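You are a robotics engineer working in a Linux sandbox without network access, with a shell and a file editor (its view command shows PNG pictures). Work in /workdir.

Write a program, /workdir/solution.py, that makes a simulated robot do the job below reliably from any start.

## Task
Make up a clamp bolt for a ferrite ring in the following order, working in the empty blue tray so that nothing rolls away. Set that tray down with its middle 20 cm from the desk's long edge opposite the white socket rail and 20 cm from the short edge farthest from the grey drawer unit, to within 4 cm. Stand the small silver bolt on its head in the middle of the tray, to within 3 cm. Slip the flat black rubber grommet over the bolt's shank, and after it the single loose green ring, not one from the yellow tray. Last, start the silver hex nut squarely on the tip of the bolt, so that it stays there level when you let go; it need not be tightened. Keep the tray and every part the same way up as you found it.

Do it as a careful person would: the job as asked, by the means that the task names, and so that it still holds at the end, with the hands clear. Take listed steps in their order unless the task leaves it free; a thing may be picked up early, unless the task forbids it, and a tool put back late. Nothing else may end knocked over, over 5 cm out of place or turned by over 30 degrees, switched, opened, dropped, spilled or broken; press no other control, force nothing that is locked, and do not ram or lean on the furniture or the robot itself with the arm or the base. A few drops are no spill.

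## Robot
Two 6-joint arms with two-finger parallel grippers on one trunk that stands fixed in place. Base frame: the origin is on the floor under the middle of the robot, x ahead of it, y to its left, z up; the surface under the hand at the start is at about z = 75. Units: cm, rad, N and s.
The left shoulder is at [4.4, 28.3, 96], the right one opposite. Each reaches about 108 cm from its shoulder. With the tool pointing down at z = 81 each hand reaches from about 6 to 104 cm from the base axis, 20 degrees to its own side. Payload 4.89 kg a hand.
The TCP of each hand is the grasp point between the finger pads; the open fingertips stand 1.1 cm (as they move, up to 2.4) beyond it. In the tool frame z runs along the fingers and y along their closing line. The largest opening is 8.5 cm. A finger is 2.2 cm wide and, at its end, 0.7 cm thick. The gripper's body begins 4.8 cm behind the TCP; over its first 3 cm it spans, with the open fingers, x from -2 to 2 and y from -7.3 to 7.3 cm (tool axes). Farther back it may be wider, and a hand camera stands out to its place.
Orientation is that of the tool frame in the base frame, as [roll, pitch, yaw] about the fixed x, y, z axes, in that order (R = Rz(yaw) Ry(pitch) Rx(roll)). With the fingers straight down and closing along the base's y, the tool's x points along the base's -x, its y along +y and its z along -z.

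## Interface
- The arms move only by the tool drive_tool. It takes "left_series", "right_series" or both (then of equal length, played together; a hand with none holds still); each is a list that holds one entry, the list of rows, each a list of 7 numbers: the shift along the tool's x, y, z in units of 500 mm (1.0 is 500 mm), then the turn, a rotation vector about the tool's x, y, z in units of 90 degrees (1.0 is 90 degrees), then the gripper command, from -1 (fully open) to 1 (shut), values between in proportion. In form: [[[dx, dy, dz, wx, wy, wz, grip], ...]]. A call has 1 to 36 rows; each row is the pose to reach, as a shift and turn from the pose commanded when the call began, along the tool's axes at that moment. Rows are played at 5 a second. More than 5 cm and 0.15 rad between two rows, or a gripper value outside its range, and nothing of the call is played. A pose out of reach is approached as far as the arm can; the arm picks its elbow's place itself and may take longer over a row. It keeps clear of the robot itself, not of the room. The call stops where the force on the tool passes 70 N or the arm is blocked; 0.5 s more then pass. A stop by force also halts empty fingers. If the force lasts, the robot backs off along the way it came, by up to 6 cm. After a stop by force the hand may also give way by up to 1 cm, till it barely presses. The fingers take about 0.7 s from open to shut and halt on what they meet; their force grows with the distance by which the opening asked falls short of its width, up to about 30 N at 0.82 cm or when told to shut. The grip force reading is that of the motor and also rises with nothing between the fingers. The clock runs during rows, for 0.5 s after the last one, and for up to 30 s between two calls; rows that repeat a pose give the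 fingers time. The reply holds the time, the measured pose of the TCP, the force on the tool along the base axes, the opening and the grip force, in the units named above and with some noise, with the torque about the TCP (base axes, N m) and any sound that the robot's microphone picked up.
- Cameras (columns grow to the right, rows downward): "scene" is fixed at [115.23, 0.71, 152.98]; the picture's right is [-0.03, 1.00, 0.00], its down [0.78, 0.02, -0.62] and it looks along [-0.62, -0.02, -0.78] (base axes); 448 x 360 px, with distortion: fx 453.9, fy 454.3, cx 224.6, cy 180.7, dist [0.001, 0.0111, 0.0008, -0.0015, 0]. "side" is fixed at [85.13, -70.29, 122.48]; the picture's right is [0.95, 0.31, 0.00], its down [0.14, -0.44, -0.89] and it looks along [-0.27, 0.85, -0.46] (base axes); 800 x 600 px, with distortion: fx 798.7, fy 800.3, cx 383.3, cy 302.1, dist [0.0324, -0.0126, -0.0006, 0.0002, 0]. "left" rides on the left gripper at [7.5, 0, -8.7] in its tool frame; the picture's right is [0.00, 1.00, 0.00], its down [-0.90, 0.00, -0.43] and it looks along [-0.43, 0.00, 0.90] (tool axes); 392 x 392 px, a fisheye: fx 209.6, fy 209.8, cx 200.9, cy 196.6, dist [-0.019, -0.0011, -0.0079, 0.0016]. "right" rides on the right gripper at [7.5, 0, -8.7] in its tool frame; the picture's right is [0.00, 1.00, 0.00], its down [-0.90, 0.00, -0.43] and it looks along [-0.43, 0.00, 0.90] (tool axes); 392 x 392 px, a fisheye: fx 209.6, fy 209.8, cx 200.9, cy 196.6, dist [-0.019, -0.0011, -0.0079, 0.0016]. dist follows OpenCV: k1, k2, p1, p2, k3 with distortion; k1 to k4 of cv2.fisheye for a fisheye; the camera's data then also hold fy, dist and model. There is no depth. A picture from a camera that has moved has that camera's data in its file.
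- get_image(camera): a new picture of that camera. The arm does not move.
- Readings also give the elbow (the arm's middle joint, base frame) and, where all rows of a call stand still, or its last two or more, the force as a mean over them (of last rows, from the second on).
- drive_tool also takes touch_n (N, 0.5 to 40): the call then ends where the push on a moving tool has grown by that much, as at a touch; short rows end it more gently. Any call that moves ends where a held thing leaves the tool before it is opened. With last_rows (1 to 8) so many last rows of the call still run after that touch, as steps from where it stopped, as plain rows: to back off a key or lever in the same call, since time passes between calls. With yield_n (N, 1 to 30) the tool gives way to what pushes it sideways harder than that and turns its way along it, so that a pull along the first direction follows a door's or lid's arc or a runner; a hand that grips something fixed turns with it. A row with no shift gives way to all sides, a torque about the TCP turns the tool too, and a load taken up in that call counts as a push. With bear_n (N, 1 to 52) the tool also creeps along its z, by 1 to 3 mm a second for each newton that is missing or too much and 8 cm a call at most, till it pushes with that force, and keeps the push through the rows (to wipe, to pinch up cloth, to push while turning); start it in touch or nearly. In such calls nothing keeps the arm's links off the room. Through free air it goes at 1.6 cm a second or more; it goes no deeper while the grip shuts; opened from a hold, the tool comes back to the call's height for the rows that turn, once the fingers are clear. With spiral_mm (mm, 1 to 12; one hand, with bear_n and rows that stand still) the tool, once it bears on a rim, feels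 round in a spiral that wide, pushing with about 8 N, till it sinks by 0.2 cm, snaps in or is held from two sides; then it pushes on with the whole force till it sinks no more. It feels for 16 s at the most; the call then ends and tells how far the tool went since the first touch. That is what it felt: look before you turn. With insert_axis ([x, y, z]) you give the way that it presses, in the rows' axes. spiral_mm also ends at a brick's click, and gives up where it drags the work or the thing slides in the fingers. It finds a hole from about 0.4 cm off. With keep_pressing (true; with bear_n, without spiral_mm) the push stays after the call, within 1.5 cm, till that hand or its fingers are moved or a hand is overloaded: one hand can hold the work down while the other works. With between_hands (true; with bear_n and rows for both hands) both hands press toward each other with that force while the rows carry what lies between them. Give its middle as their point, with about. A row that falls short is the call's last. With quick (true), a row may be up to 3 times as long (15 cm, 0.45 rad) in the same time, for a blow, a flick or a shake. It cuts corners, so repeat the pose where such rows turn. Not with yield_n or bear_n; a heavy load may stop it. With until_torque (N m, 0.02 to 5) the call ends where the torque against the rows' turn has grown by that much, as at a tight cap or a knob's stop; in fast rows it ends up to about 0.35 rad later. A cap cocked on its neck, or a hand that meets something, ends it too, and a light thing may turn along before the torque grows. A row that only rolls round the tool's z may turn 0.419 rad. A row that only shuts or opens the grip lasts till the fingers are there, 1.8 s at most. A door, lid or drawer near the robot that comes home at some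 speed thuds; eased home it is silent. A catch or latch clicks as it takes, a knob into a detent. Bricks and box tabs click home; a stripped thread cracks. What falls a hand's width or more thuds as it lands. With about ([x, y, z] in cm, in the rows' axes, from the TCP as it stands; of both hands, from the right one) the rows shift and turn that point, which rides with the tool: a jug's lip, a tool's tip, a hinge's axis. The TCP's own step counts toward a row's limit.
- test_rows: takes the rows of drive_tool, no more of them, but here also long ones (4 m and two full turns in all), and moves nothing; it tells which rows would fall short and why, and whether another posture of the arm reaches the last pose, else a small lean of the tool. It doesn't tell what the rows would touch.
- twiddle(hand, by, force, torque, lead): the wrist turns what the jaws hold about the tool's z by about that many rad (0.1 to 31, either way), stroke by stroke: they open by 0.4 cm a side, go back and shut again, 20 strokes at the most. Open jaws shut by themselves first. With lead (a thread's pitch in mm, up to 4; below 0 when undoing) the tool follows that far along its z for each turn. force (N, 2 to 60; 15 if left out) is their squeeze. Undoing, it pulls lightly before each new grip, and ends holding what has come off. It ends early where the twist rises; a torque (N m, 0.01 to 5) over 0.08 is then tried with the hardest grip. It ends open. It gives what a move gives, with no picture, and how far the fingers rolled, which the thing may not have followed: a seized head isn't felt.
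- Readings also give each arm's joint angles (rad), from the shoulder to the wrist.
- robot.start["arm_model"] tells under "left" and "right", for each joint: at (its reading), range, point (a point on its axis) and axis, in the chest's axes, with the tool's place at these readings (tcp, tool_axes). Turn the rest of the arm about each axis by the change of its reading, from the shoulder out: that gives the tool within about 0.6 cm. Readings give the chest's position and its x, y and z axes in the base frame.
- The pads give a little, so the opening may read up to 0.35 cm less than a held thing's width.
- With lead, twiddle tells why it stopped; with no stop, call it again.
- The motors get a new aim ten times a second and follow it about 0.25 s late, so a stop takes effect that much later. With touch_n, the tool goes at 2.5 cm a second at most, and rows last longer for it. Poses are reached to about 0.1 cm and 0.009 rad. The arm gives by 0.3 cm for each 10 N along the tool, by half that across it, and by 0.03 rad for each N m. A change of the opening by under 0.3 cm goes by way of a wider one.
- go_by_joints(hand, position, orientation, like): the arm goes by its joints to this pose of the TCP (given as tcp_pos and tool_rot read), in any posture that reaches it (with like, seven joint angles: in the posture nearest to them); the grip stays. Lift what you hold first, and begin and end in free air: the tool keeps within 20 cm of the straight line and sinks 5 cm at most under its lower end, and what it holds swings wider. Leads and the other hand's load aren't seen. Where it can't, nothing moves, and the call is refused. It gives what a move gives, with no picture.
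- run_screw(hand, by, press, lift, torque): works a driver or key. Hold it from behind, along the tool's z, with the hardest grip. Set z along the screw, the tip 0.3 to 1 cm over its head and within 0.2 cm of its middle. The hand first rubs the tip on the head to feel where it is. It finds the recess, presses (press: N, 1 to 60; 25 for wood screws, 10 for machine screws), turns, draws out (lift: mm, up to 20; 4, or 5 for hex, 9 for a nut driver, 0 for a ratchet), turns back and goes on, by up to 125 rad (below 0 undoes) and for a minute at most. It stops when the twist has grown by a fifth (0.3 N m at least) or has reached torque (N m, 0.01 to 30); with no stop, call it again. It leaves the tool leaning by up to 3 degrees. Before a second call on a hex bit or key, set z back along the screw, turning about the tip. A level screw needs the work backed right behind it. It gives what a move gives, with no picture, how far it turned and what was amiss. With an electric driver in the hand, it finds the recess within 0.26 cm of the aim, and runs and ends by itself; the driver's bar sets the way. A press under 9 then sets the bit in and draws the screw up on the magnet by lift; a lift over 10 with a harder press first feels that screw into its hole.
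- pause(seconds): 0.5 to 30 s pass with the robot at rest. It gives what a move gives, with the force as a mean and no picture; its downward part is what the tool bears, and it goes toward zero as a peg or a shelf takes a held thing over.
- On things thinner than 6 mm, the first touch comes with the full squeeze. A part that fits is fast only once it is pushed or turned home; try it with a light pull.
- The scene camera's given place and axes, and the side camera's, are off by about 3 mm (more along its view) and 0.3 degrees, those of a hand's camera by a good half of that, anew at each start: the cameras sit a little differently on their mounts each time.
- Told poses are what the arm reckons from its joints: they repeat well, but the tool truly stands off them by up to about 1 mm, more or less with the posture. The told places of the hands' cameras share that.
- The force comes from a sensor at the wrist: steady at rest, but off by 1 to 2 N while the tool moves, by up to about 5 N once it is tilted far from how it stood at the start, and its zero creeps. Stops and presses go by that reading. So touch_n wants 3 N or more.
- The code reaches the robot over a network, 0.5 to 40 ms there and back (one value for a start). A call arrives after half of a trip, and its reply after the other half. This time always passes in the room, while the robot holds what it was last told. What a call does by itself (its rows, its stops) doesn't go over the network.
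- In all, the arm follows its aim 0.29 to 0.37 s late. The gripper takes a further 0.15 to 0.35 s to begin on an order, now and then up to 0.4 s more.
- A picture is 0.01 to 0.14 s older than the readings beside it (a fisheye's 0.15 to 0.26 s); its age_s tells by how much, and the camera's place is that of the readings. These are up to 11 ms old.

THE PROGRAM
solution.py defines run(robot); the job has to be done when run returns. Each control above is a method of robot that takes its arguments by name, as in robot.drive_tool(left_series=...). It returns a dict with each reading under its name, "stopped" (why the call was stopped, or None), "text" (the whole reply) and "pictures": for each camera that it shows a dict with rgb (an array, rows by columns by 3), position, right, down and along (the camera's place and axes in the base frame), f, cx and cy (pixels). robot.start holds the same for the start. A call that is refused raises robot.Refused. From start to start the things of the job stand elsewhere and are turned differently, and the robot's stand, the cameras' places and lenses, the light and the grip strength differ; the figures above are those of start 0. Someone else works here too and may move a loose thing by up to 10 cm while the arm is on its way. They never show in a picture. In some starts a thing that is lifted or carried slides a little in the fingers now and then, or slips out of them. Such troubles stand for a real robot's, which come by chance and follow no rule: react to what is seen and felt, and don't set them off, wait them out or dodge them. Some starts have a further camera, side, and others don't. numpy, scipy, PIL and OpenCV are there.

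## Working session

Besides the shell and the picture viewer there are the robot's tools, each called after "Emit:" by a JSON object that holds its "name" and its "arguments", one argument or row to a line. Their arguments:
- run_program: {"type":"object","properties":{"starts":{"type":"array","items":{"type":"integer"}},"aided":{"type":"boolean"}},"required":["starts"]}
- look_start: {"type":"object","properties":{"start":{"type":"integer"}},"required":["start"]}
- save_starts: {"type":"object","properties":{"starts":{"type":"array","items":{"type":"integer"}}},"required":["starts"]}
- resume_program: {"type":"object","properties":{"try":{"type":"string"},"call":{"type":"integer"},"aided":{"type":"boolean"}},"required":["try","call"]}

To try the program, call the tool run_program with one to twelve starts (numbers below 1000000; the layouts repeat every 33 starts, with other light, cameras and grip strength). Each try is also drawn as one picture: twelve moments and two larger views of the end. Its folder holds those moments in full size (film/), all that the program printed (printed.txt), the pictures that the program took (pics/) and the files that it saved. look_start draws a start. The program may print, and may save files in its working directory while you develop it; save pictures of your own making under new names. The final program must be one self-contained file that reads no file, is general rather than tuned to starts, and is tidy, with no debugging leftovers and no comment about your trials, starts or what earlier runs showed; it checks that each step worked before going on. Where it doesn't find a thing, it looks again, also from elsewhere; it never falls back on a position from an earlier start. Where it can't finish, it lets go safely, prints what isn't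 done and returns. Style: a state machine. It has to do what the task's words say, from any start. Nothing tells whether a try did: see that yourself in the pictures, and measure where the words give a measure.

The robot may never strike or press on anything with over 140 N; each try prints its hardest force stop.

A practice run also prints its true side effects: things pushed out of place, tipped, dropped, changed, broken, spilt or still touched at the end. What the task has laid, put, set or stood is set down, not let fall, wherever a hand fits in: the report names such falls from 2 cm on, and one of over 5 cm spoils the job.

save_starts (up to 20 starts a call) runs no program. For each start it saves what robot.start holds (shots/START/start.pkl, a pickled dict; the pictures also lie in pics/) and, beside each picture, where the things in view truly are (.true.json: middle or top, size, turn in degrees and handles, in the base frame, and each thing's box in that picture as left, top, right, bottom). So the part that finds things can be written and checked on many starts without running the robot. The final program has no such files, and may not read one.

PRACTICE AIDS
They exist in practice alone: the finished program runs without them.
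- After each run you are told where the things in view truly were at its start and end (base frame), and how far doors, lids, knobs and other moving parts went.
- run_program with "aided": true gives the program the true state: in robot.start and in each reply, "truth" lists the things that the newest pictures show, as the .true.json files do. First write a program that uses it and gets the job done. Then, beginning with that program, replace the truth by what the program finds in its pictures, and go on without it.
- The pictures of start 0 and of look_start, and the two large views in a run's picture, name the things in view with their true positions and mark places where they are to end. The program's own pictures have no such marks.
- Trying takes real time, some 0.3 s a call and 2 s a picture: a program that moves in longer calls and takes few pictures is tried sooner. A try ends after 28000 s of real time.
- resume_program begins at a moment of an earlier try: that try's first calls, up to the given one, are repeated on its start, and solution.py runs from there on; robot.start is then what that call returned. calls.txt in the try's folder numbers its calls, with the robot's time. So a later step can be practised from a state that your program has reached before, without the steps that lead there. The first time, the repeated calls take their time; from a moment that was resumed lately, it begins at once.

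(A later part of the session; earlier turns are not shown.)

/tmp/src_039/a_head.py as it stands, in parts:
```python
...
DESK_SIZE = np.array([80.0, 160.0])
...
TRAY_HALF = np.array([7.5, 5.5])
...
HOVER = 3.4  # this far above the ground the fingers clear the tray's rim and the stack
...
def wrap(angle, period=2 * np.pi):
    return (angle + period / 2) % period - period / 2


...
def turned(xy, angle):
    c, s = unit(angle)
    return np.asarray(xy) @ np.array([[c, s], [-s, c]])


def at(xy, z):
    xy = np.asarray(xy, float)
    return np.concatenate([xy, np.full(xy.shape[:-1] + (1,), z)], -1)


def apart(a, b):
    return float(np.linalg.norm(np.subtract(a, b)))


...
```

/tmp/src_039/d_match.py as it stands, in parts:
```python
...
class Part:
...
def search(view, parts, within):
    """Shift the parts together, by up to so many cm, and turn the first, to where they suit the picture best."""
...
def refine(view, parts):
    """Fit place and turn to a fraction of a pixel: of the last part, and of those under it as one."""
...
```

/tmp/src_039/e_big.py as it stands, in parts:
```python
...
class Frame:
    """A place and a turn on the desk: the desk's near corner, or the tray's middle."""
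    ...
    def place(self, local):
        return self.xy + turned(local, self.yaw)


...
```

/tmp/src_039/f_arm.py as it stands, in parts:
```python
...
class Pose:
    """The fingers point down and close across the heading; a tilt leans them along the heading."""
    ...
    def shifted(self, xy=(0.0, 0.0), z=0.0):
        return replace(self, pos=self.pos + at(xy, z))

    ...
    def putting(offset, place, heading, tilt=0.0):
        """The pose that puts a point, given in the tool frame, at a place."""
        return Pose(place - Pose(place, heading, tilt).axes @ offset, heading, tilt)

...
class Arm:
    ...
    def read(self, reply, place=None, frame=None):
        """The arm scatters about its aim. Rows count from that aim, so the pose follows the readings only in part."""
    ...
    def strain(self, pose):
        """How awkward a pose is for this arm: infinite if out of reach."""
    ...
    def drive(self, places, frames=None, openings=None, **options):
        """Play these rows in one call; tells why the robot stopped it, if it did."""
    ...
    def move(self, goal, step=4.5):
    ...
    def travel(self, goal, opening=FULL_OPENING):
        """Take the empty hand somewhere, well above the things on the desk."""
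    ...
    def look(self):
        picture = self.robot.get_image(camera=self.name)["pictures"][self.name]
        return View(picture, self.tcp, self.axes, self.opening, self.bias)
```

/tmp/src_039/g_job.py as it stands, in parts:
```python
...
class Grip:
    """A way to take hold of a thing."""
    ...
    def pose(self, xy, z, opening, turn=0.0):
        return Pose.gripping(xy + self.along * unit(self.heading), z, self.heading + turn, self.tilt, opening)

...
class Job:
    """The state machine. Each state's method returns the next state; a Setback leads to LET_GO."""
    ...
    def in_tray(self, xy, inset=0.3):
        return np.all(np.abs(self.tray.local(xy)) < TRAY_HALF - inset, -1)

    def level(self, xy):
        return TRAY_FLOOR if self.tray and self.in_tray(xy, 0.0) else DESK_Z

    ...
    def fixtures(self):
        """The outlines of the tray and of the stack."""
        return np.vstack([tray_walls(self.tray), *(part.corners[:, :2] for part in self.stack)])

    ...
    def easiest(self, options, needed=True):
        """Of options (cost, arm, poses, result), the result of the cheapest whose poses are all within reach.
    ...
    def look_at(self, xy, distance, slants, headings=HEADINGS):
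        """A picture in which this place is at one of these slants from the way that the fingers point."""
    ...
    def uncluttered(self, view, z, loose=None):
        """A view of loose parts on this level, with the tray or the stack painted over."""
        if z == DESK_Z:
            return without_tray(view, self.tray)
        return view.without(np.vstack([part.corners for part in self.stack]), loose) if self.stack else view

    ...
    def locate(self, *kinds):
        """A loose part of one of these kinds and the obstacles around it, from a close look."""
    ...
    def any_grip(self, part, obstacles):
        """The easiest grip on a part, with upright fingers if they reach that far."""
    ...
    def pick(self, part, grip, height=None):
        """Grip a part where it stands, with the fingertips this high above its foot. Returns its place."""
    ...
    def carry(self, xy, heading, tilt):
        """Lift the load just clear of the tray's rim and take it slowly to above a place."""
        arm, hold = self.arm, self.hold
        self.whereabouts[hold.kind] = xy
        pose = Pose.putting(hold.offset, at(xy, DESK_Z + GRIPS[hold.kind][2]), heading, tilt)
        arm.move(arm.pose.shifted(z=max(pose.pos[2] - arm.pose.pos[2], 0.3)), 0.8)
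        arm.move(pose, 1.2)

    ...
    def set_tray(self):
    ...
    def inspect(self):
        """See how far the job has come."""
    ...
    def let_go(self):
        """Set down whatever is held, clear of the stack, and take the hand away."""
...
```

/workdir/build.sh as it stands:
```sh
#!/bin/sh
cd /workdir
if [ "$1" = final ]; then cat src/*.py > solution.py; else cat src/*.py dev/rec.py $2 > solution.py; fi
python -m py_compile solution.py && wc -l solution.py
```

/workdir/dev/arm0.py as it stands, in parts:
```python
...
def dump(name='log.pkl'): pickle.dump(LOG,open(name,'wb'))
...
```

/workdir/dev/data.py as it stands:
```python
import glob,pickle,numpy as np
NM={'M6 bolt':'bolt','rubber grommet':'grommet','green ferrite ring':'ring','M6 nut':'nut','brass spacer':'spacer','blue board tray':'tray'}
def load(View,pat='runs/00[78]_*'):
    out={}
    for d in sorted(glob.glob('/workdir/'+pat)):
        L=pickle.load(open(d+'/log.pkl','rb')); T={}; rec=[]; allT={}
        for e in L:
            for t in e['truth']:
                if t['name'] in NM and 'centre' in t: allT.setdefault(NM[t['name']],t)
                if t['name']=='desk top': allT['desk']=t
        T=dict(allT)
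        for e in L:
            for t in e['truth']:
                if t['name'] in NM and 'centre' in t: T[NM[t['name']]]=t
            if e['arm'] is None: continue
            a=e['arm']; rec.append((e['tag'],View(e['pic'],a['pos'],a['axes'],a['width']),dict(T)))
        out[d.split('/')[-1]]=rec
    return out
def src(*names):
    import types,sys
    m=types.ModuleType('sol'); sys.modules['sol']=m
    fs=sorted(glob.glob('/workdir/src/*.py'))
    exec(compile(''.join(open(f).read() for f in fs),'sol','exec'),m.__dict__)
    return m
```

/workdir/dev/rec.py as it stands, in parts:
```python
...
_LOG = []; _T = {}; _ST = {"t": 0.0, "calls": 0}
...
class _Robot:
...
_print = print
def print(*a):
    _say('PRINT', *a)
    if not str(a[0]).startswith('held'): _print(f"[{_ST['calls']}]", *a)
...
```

View /tmp/v1.png

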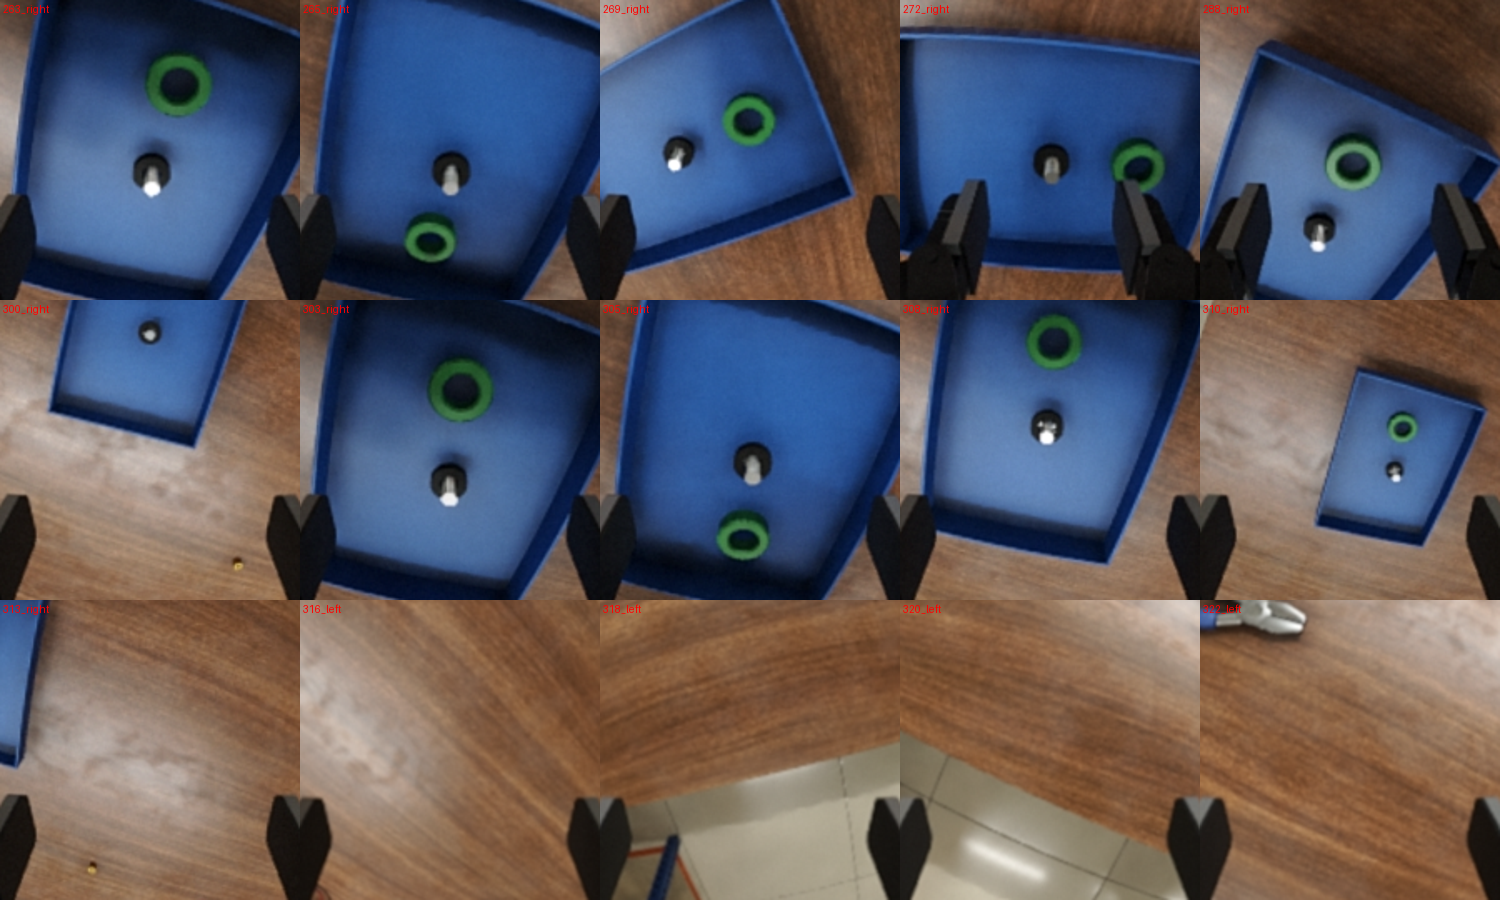

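View /tmp/v.png

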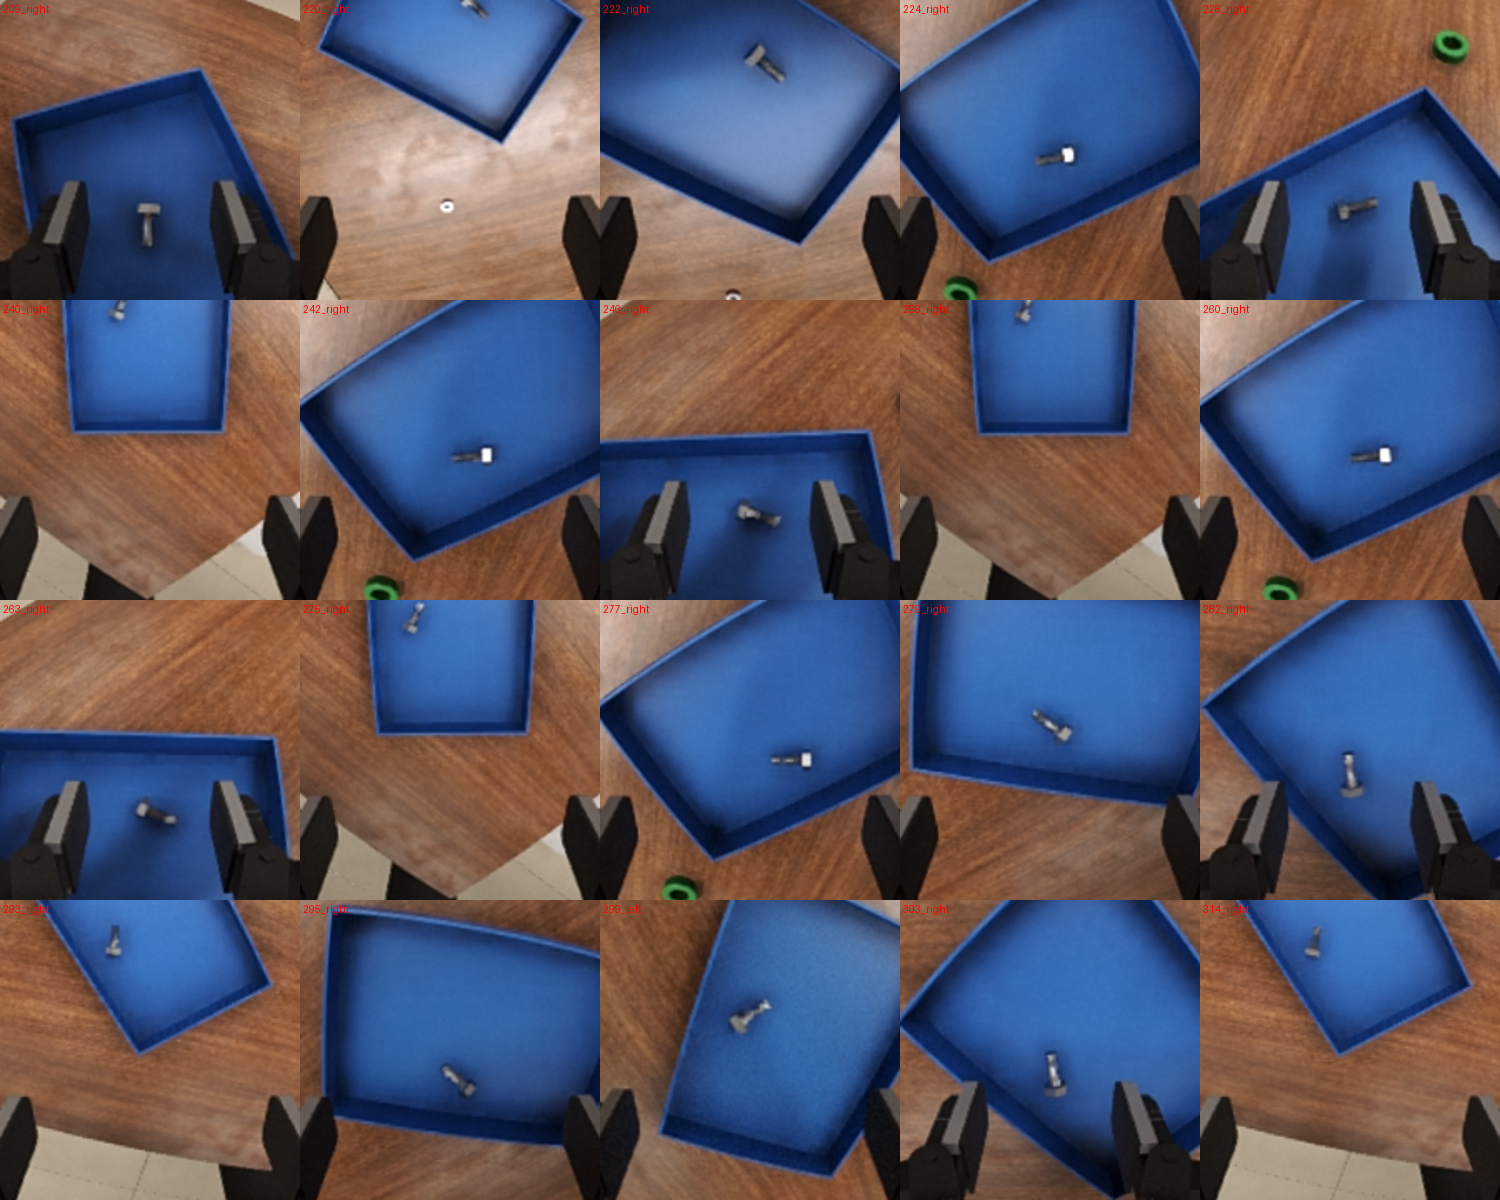

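```bash
cd /workdir && cat > dev/droplist.py <<'EOF'
import glob,re,pickle,numpy as np,sys
def pos(l,k):
    m=re.search(r' '+k+r'\(([-\d.]+),([-\d.]+),([-\d.]+)(?:,T(\d+))?\)',l); return np.array([float(m[1]),float(m[2])]),float(m[3]),int(m[4] or 0)
n=0;car=0
for f in sorted(glob.glob('runs/0[2-9]*/trace.txt')):
    r=int(f[5:8])
    if r not in (26,32,33,34,37,38) and r<40: continue
    L=open(f).read().split('\n'); n+=1
    for i,l in enumerate(L):
        if 'slipped out' in l and 'PRINT' in l:
            p=[x for x in L[:i] if '] pick ' in x or 'close True w0.2' in x][-1]
            if '] pick ' not in p: print(f[5:17],'tray'); continue
            k=p.split('] pick ')[1].split()[0]; k='b' if k=='fallen' else k[0]
            q=[x for x in L[i:] if '] inspect' in x][0]
            a=pos(p,k)[0]; b,z,t=pos(q,k); tr=pos(q,'t')[0]
            dt=int(re.search(r' (\d+)s\]',l)[1])-int(re.search(r' (\d+)s\]',p)[1]); dc=int(l[1:].split()[0])-int(p[1:].split()[0])
            print(f[5:17],p.split('] pick ')[1].split(' h')[0],f"after {dc} calls {dt}s; moved {np.linalg.norm(b-a):.1f} of {np.linalg.norm(tr-a):.1f}, from tray mid {np.linalg.norm(b-tr):.1f} z{z} T{t}")
print(n,'starts')
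EOF
python dev/droplist.py; sed -n 250,262p runs/039_start665/calls.txt
```

```text
032_start214 tray
032_start216 tray
032_start216 bolt left after 2 calls 6s; moved 7.8 of 29.4, from tray mid 21.6 z76.0 T0
032_start222 bolt left after 2 calls 7s; moved 17.6 of 41.2, from tray mid 23.7 z76.0 T0
032_start222 grommet left after 2 calls 8s; moved 22.2 of 28.8, from tray mid 6.6 z76.1 T90
033_start225 tray
033_start225 grommet right after 2 calls 4s; moved 1.2 of 3.8, from tray mid 2.6 z75.5 T0
033_start229 tray
034_start357 tray
034_start357 tray
034_start383 nut right after 2 calls 10s; moved 36.0 of 34.7, from tray mid 7.2 z75.7 T90
037_start450 bolt left after 1 calls 2s; moved 2.0 of 35.5, from tray mid 35.0 z75.4 T97
037_start450 fallen bolt right after 1 calls 2s; moved 1.1 of 0.3, from tray mid 1.4 z75.7 T97
037_start450 fallen bolt left after 1 calls 3s; moved 2.8 of 1.4, from tray mid 2.6 z75.7 T97
038_start505 grommet right after 1 calls 2s; moved 2.2 of 31.7, from tray mid 33.7 z75.2 T0
038_start512 nut right after 2 calls 9s; moved 27.5 of 27.5, from tray mid 0.3 z77.5 T34
49 starts
250 632.0 s drive_tool
251 634.0 s drive_tool
252 636.2 s drive_tool
253 638.6 s drive_tool
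254 640.6 s drive_tool
255 643.1 s drive_tool
256 643.1 s get_image
257 645.1 s drive_tool
258 646.5 s drive_tool
259 646.5 s get_image
260 652.7 s drive_tool
261 652.7 s get_image
262 655.3 s drive_tool
```

```bash
cd /workdir && cat dev/fallen2.py dev/fits.py dev/drops.py dev/x30.py; python - <<'EOF'
import glob,pickle
for f in sorted(glob.glob('runs/0[23]*/log.pkl')):
    try: L=pickle.load(open(f,'rb'))
    except Exception as e: continue
    n=[e for e in L if isinstance(e,dict) and 'T' in e and 'bolt' in e['T'] and (e['T']['bolt'].get('tilt') or 0)>45 and ('locate/look_cl' in e['tag'] or 'measure' in e['tag'])]
    if n: print(f,len(n),n[0]['T']['bolt'])
EOF
```

```text
import sys; sys.path.insert(0,'/workdir/dev')
from fallen import *
def row(v,seed,z):
    o=[]
    for k in ('fallen bolt','bolt','nut','spacer','grommet'):
        p,=S.search(v,[S.Part(k,seed,z)],1.0); ok=S.colour_suits(v,p); p,=S.refine(v,[p]); w=S.Patch(v,[p],10 if z==75 else 6)
        o.append(f"{k[0]}{float(w.share_explained(w.pixels()[0,0],[p])):.2f}{' ' if ok else 'x'}")
    return ' '.join(o)
for run,i,e,v,c,z in cases():
    if 'look_closely' in e['tag']: print(run,i,z,row(v,c+.3,z))
for run,i in (('028_start0',7),('028_start6',7),('028_start6',30),('028_start6',43)):
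    e=pickle.load(open(f'runs/{run}/log.pkl','rb'))[i]; v=view(e); c=np.array(e['T']['nut']['centre'][:2]); print('nut',run,i,row(v,c+.2,75.),np.round(S.colours(v,S.search(v,[S.Part('nut',c)],1.)[0]),2).tolist())
import sys,pickle,numpy as np,cv2
sys.path.insert(0,'/workdir'); sys.path.insert(0,'/workdir/dev')
from mont import mont
from PIL import Image
import data
S=data.src()
def view(e): a=e['arm']; return S.View(e['pic'],a['pos'],a['axes'],a['width'],a.get('bias',np.zeros(3)))
def crop(e,parts=None,half=35,sc=5,draw=True,centre=None):
    v=view(e); parts=parts if parts is not None else [S.Part(**p) for f in e['fits'][:1] for p in f]
    c=v.project(S.at(parts[0].xy,parts[0].z+.6)).astype(int) if parts else np.array([200,200])
    if centre is not None: c=np.array(centre)
    im=np.array(Image.fromarray(v.rgb).crop((c[0]-half,c[1]-half,c[0]+half,c[1]+half)).resize((2*half*sc,)*2,Image.BICUBIC))
    for p in parts if draw else []:
        for q in S.SHAPES[p.kind]:
            sides,r,hole,foot,top=q.sides,q.radius,q.hole,q.foot,q.top
            if sides==4:
                uv=(v.project(q.corners(p.yaw)+S.at(p.xy,p.z))-(c-half)+.5)*sc-.5
                cv2.polylines(im,[cv2.convexHull(np.int32(uv*16))],True,(255,0,0),1,cv2.LINE_AA,4); continue
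            for rr,z,n in ((r,top,sides),(r,foot,sides),(hole,top,0)):
                if not rr: continue
                a=p.yaw+np.arange(n or 40)*2*np.pi/(n or 40); R=rr/np.cos(np.pi/n) if n else rr
                uv=(v.project(S.at(p.xy+R*np.stack([np.cos(a),np.sin(a)],1),p.z+z))-(c-half)+.5)*sc-.5
                cv2.polylines(im,[np.int32(uv*16)],True,(255,0,0) if z==top else (255,255,0),1,cv2.LINE_AA,4)
    return Image.fromarray(im)
def show(items,cols=6,half=35,sc=4,draw=True,both=False,best=False):
    ims=[];lab=[]
    for run,idx in items:
        L=pickle.load(open(f'/workdir/runs/{run}/log.pkl','rb'))
        for i in idx:
            e=L[i]; f=(max(e['fits'],key=lambda g:g[0]['match']) if best else e['fits'][-1]) if e['fits'] else []
            for d in ((False,True) if both else (draw,)):
                ims.append(crop(e,[S.Part(**p) for p in f],half,sc,d)); lab.append(f"{run[4:]} #{i} {e['tag'][-14:]}")
    mont(ims,cols,'/tmp/v.png',labels=lab)
# deliberate releases: _DROPS = [(kind, where, tilt)], each used once, in order per kind
Job.TRIES=30
_rng=None
_carry=Job.carry
def _carry2(self,xy,heading,tilt):
    global _rng
    if _rng is None: _rng=np.random.default_rng(int(abs(_T['spacer']['centre'][0]*10) if 'spacer' in _T else 0)+int(self.corner.xy[0]*10)+int(_T['nut']['centre'][0]*10)+_SEED)
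    k=self.hold.kind; d=next((d for d in _DROPS if d[0]==k),None)
    if not d or (k!='bolt' and apart(xy,self.axis)>.01): return _carry(self,xy,heading,tilt)
    _DROPS.remove(d); _,where,lean=d; arm=self.arm; r=SHAPES[k][0].radius
    side=unit(_rng.integers(4)*np.pi/2).round(); wall=side*TRAY_HALF+side[::-1]*TRAY_HALF*_rng.uniform(-.8,.8)
    p={'desk':wall+6*side,'tray':TRAY_HALF*_rng.uniform(-.6,.6,2),'inner':wall-(r+.3)*side,'outer':wall+(r+.15)*side,'rim':wall+_rng.uniform(-.4,.2)*side,
       'corner':np.sign(_rng.normal(size=2))*(TRAY_HALF-r-.35)}.get(where)
    p=self.tray.place(p) if p is not None else self.axis+where*unit(_rng.uniform(0,6.3))
    hs=_rng.permutation(HEADINGS)
    h=next(h for h in hs if np.isfinite(arm.strain(Pose.putting(self.hold.offset,at(p,78.),h,lean))))
    _carry(self,p,h,lean)
    if lean: arm.move(Pose.putting(self.hold.offset,at(p,76.6),h,lean),1.)
    arm.asked=arm.opening+1.; arm.load=None; arm.drive([arm.pose.pos]*8)
    _ST['drop']=d
    raise Setback(f'test drop {d}')
Job.carry=_carry2
_insp=Job.inspect
def _insp2(self):
    r=_insp(self)
    if 'drop' in _ST:
        t=_T[_ST.pop('drop')[0]]; _print('   lies',self.tray and self.tray.local(np.array(t['centre'][:2])).round(1),t['centre'][2],'tilt',t.get('tilt'),r.name,len(self.stack))
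    return _END(self,r)
Job.inspect=_insp2
def _quick_desk(self):
    import pickle
    d=[t for t in self.arms[0].robot.start['truth'] if t['name']=='desk top']
    c=np.array(d[0]['top'][:2]) if d else np.array([120.2,21.2]); yaw=np.radians(-45)
    self.corner=Frame(c-turned(DESK_SIZE/2,yaw),yaw)
    self.spots=[Spot(np.array(_T[k]['centre'][:2]),COLOURS[k],3.) for k in COLOURS if k in _T]
    self.tray_leads=[(160,np.array(_T['tray']['centre'][:2]))]
    return State.SET_TRAY
Job.find_desk=_quick_desk
# deliberate releases: _DROPS = [(kind, where, tilt)], each used once, in order per kind
Job.TRIES=30
_rng=None
_carry=Job.carry
def _carry2(self,xy,heading,tilt):
    global _rng
    if _rng is None: _rng=np.random.default_rng(int(abs(_T['spacer']['centre'][0]*10) if 'spacer' in _T else 0)+int(self.corner.xy[0]*10)+int(_T['nut']['centre'][0]*10)+_SEED)
    k=self.hold.kind; d=next((d for d in _DROPS if d[0]==k),None)
    if not d or (k!='bolt' and apart(xy,self.axis)>.01): return _carry(self,xy,heading,tilt)
    _DROPS.remove(d); _,where,lean=d; arm=self.arm; r=SHAPES[k][0].radius
    side=unit(_rng.integers(4)*np.pi/2).round(); wall=side*TRAY_HALF+side[::-1]*TRAY_HALF*_rng.uniform(-.8,.8)
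    p={'desk':wall+6*side,'tray':TRAY_HALF*_rng.uniform(-.6,.6,2),'inner':wall-(r+.3)*side,'outer':wall+(r+.15)*side,'rim':wall+_rng.uniform(-.4,.2)*side,
       'corner':np.sign(_rng.normal(size=2))*(TRAY_HALF-r-.35)}.get(where)
    p=self.tray.place(p) if p is not None else self.axis+where*unit(_rng.uniform(0,6.3))
    hs=_rng.permutation(HEADINGS)
    h=next(h for h in hs if np.isfinite(arm.strain(Pose.putting(self.hold.offset,at(p,78.),h,lean))))
    _carry(self,p,h,lean)
    if lean: arm.move(Pose.putting(self.hold.offset,at(p,76.6),h,lean),1.)
    arm.asked=arm.opening+1.; arm.load=None; arm.drive([arm.pose.pos]*8)
    _ST['drop']=d
    raise Setback(f'test drop {d}')
Job.carry=_carry2
_insp=Job.inspect
def _insp2(self):
    r=_insp(self)
    if 'drop' in _ST:
        t=_T[_ST.pop('drop')[0]]; _print('   lies',self.tray and self.tray.local(np.array(t['centre'][:2])).round(1),t['centre'][2],'tilt',t.get('tilt'),r.name,len(self.stack))
    return _END(self,r)
Job.inspect=_insp2
_SEED=0
_DROPS=[('bolt','tray',-.8),('bolt','desk',-.8)]
def _END(j,r):
    if r is State.ADD_GROMMET:
        _print('   stands',_T['bolt'])
        if not _DROPS: return State.DONE
    return r
Job.TRIES=8
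runs/020_start5/log.pkl 1 {'name': 'M6 bolt', 'centre': [65.4, -9.8, 75.4], 'size': [1.1, 1.0, 2.0], 'yaw': 159.0, 'tilt': 97, 'foot_top_z': [74.6, 76.3]}
runs/028_start0/log.pkl 9 {'name': 'M6 bolt', 'centre': [63.2, -3.4, 75.7], 'size': [1.1, 1.0, 2.0], 'yaw': 153.0, 'tilt': 97, 'foot_top_z': [74.8, 76.5]}
runs/028_start12/log.pkl 9 {'name': 'M6 bolt', 'centre': [60.8, -8.5, 75.7], 'size': [1.1, 1.0, 2.0], 'yaw': 105.0, 'tilt': 97, 'foot_top_z': [74.8, 76.5]}
runs/028_start6/log.pkl 27 {'name': 'M6 bolt', 'centre': [64.2, -1.4, 75.7], 'size': [1.1, 1.0, 2.0], 'yaw': 160.0, 'tilt': 97, 'foot_top_z': [75.1, 76.3]}
runs/037_start450/log.pkl 17 {'name': 'M6 bolt', 'centre': [92.5, 20.3, 75.4], 'size': [1.1, 1.0, 2.0], 'yaw': 23.0, 'tilt': 97, 'foot_top_z': [74.6, 76.3]}
```

```bash
cd /workdir && cat dev/quick.py | head -20; cat > dev/x50.py <<'EOF'
def run(robot):
    rb=_Robot(robot); job=Job(rb); rng=np.random.default_rng(int(abs(_T.get('nut',_T['tray'])['centre'][0])*100))
    d=[t for t in robot.start['truth'] if t['name']=='desk top']; c=np.array(d[0]['top'][:2]) if d else np.array([120.2,21.2])
    job.corner=Frame(c-turned(DESK_SIZE/2,-np.pi/4),-np.pi/4)
    def tr(k): return np.array(_T[k]['centre'][:2])
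    job.tray_leads=[(160,tr('tray'))]; job.whereabouts['bolt']=tr('bolt')
    data=[]
    try:
        while not job.tray:
            try: job.set_tray()
            except Setback: job.let_go()
            job.inspect()
        bolt,obs=job.locate('bolt'); job.pick(bolt,job.any_grip(bolt,obs)); lean=-.8
        for n in range(5):
            arm=job.arm
            for _ in range(999):
                p=job.tray.place(TRAY_HALF*rng.uniform(-.7,.7,2)) if n in (1,2,4) else job.corner.place(rng.uniform((6,6),(40,36))); h=rng.uniform(0,6.28)
                if (n in (1,2,4) or not job.in_tray(p,-3.5) and all(apart(p,tr(k))>6 for k in _T if k not in('bolt','tray'))) and arm.strain(Pose.putting(job.hold.offset,at(p,78.),h,lean))<9: break
            try:
                job.carry(p,h,lean)
                if lean: arm.move(Pose.putting(job.hold.offset,at(p,76.6),h,lean),1.)
                arm.asked=arm.opening+1.; arm.load=None; arm.drive([arm.pose.pos]*8)
            except Setback as x: _print(x)
            lean=0.; job.hold=None; arm.load=None; arm.move(arm.pose.shifted(z=5)); arm.look(); xy=tr('bolt'); z=job.level(xy)
            if _T['bolt']['tilt']<45: _print('upright'); bolt=Part('bolt',xy,z); job.pick(bolt,job.any_grip(bolt,job.fixtures())); lean=-.8; continue
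            fits=[]
            for k in range(8):
                h=rng.uniform(0,6.28); e=rng.normal(size=2)*.3
                try:
                    if k<5: v=job.look_at(xy+2*e,17,[.35,-.27],[h,h+.5,h+1.])
                    else:
                        g=[Grip(a,hh,1.08,-.95*(k==7),.3*(k==7)) for hh in (h,h+1,h+2,h+3) for a in (job.arm,)]
                        g=job.easiest((0,q.arm,[q.pose(xy,z+HOVER,q.opening)],q) for q in g); g.arm.travel(g.pose(xy+e,z+HOVER,g.opening),g.opening+2.5); v=g.arm.look()
                except Setback as x: _print(x); continue
                u=job.uncluttered(v,z,Part('fallen bolt',xy,z)); f=refine(u,search(u,[Part('fallen bolt',xy,z)],.3))[0]; fits.append(f)
                data.append(dict(_LOG[-1],n=n,k=k,z=z,tray=(job.tray.xy,job.tray.yaw),fit=dict(vars(f))))
            yaw=max(fits,key=lambda f:sum(g.match*(abs(wrap(f.yaw-g.yaw))<.3) for g in fits)).yaw
            _print(n,z,_T['bolt']['centre'],_T['bolt']['yaw'],' '.join(f"{np.degrees(wrap(f.yaw)):.0f}/{f.match:.2f}" for f in fits))
            if n==4: break
            bolt=Part('fallen bolt',xy,z,yaw); job.measure=lambda part:part
            job.pick(bolt,job.any_grip(bolt,job.fixtures()))
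    except Setback as x: _print('end',x)
    finally: _pk.dump(data,open('fallen.pkl','wb'))
EOF
./build.sh dev dev/x50.py
```

```text
def _quick_desk(self):
    import pickle
    d=[t for t in self.arms[0].robot.start['truth'] if t['name']=='desk top']
    c=np.array(d[0]['top'][:2]) if d else np.array([120.2,21.2]); yaw=np.radians(-45)
    self.corner=Frame(c-turned(DESK_SIZE/2,yaw),yaw)
    self.whereabouts={k:np.array(_T[k]["centre"][:2]) for k in COLOURS if k in _T}
    self.tray_leads=[(160,np.array(_T['tray']['centre'][:2]))]
    return State.SET_TRAY
Job.find_desk=_quick_desk
1521 solution.py
```

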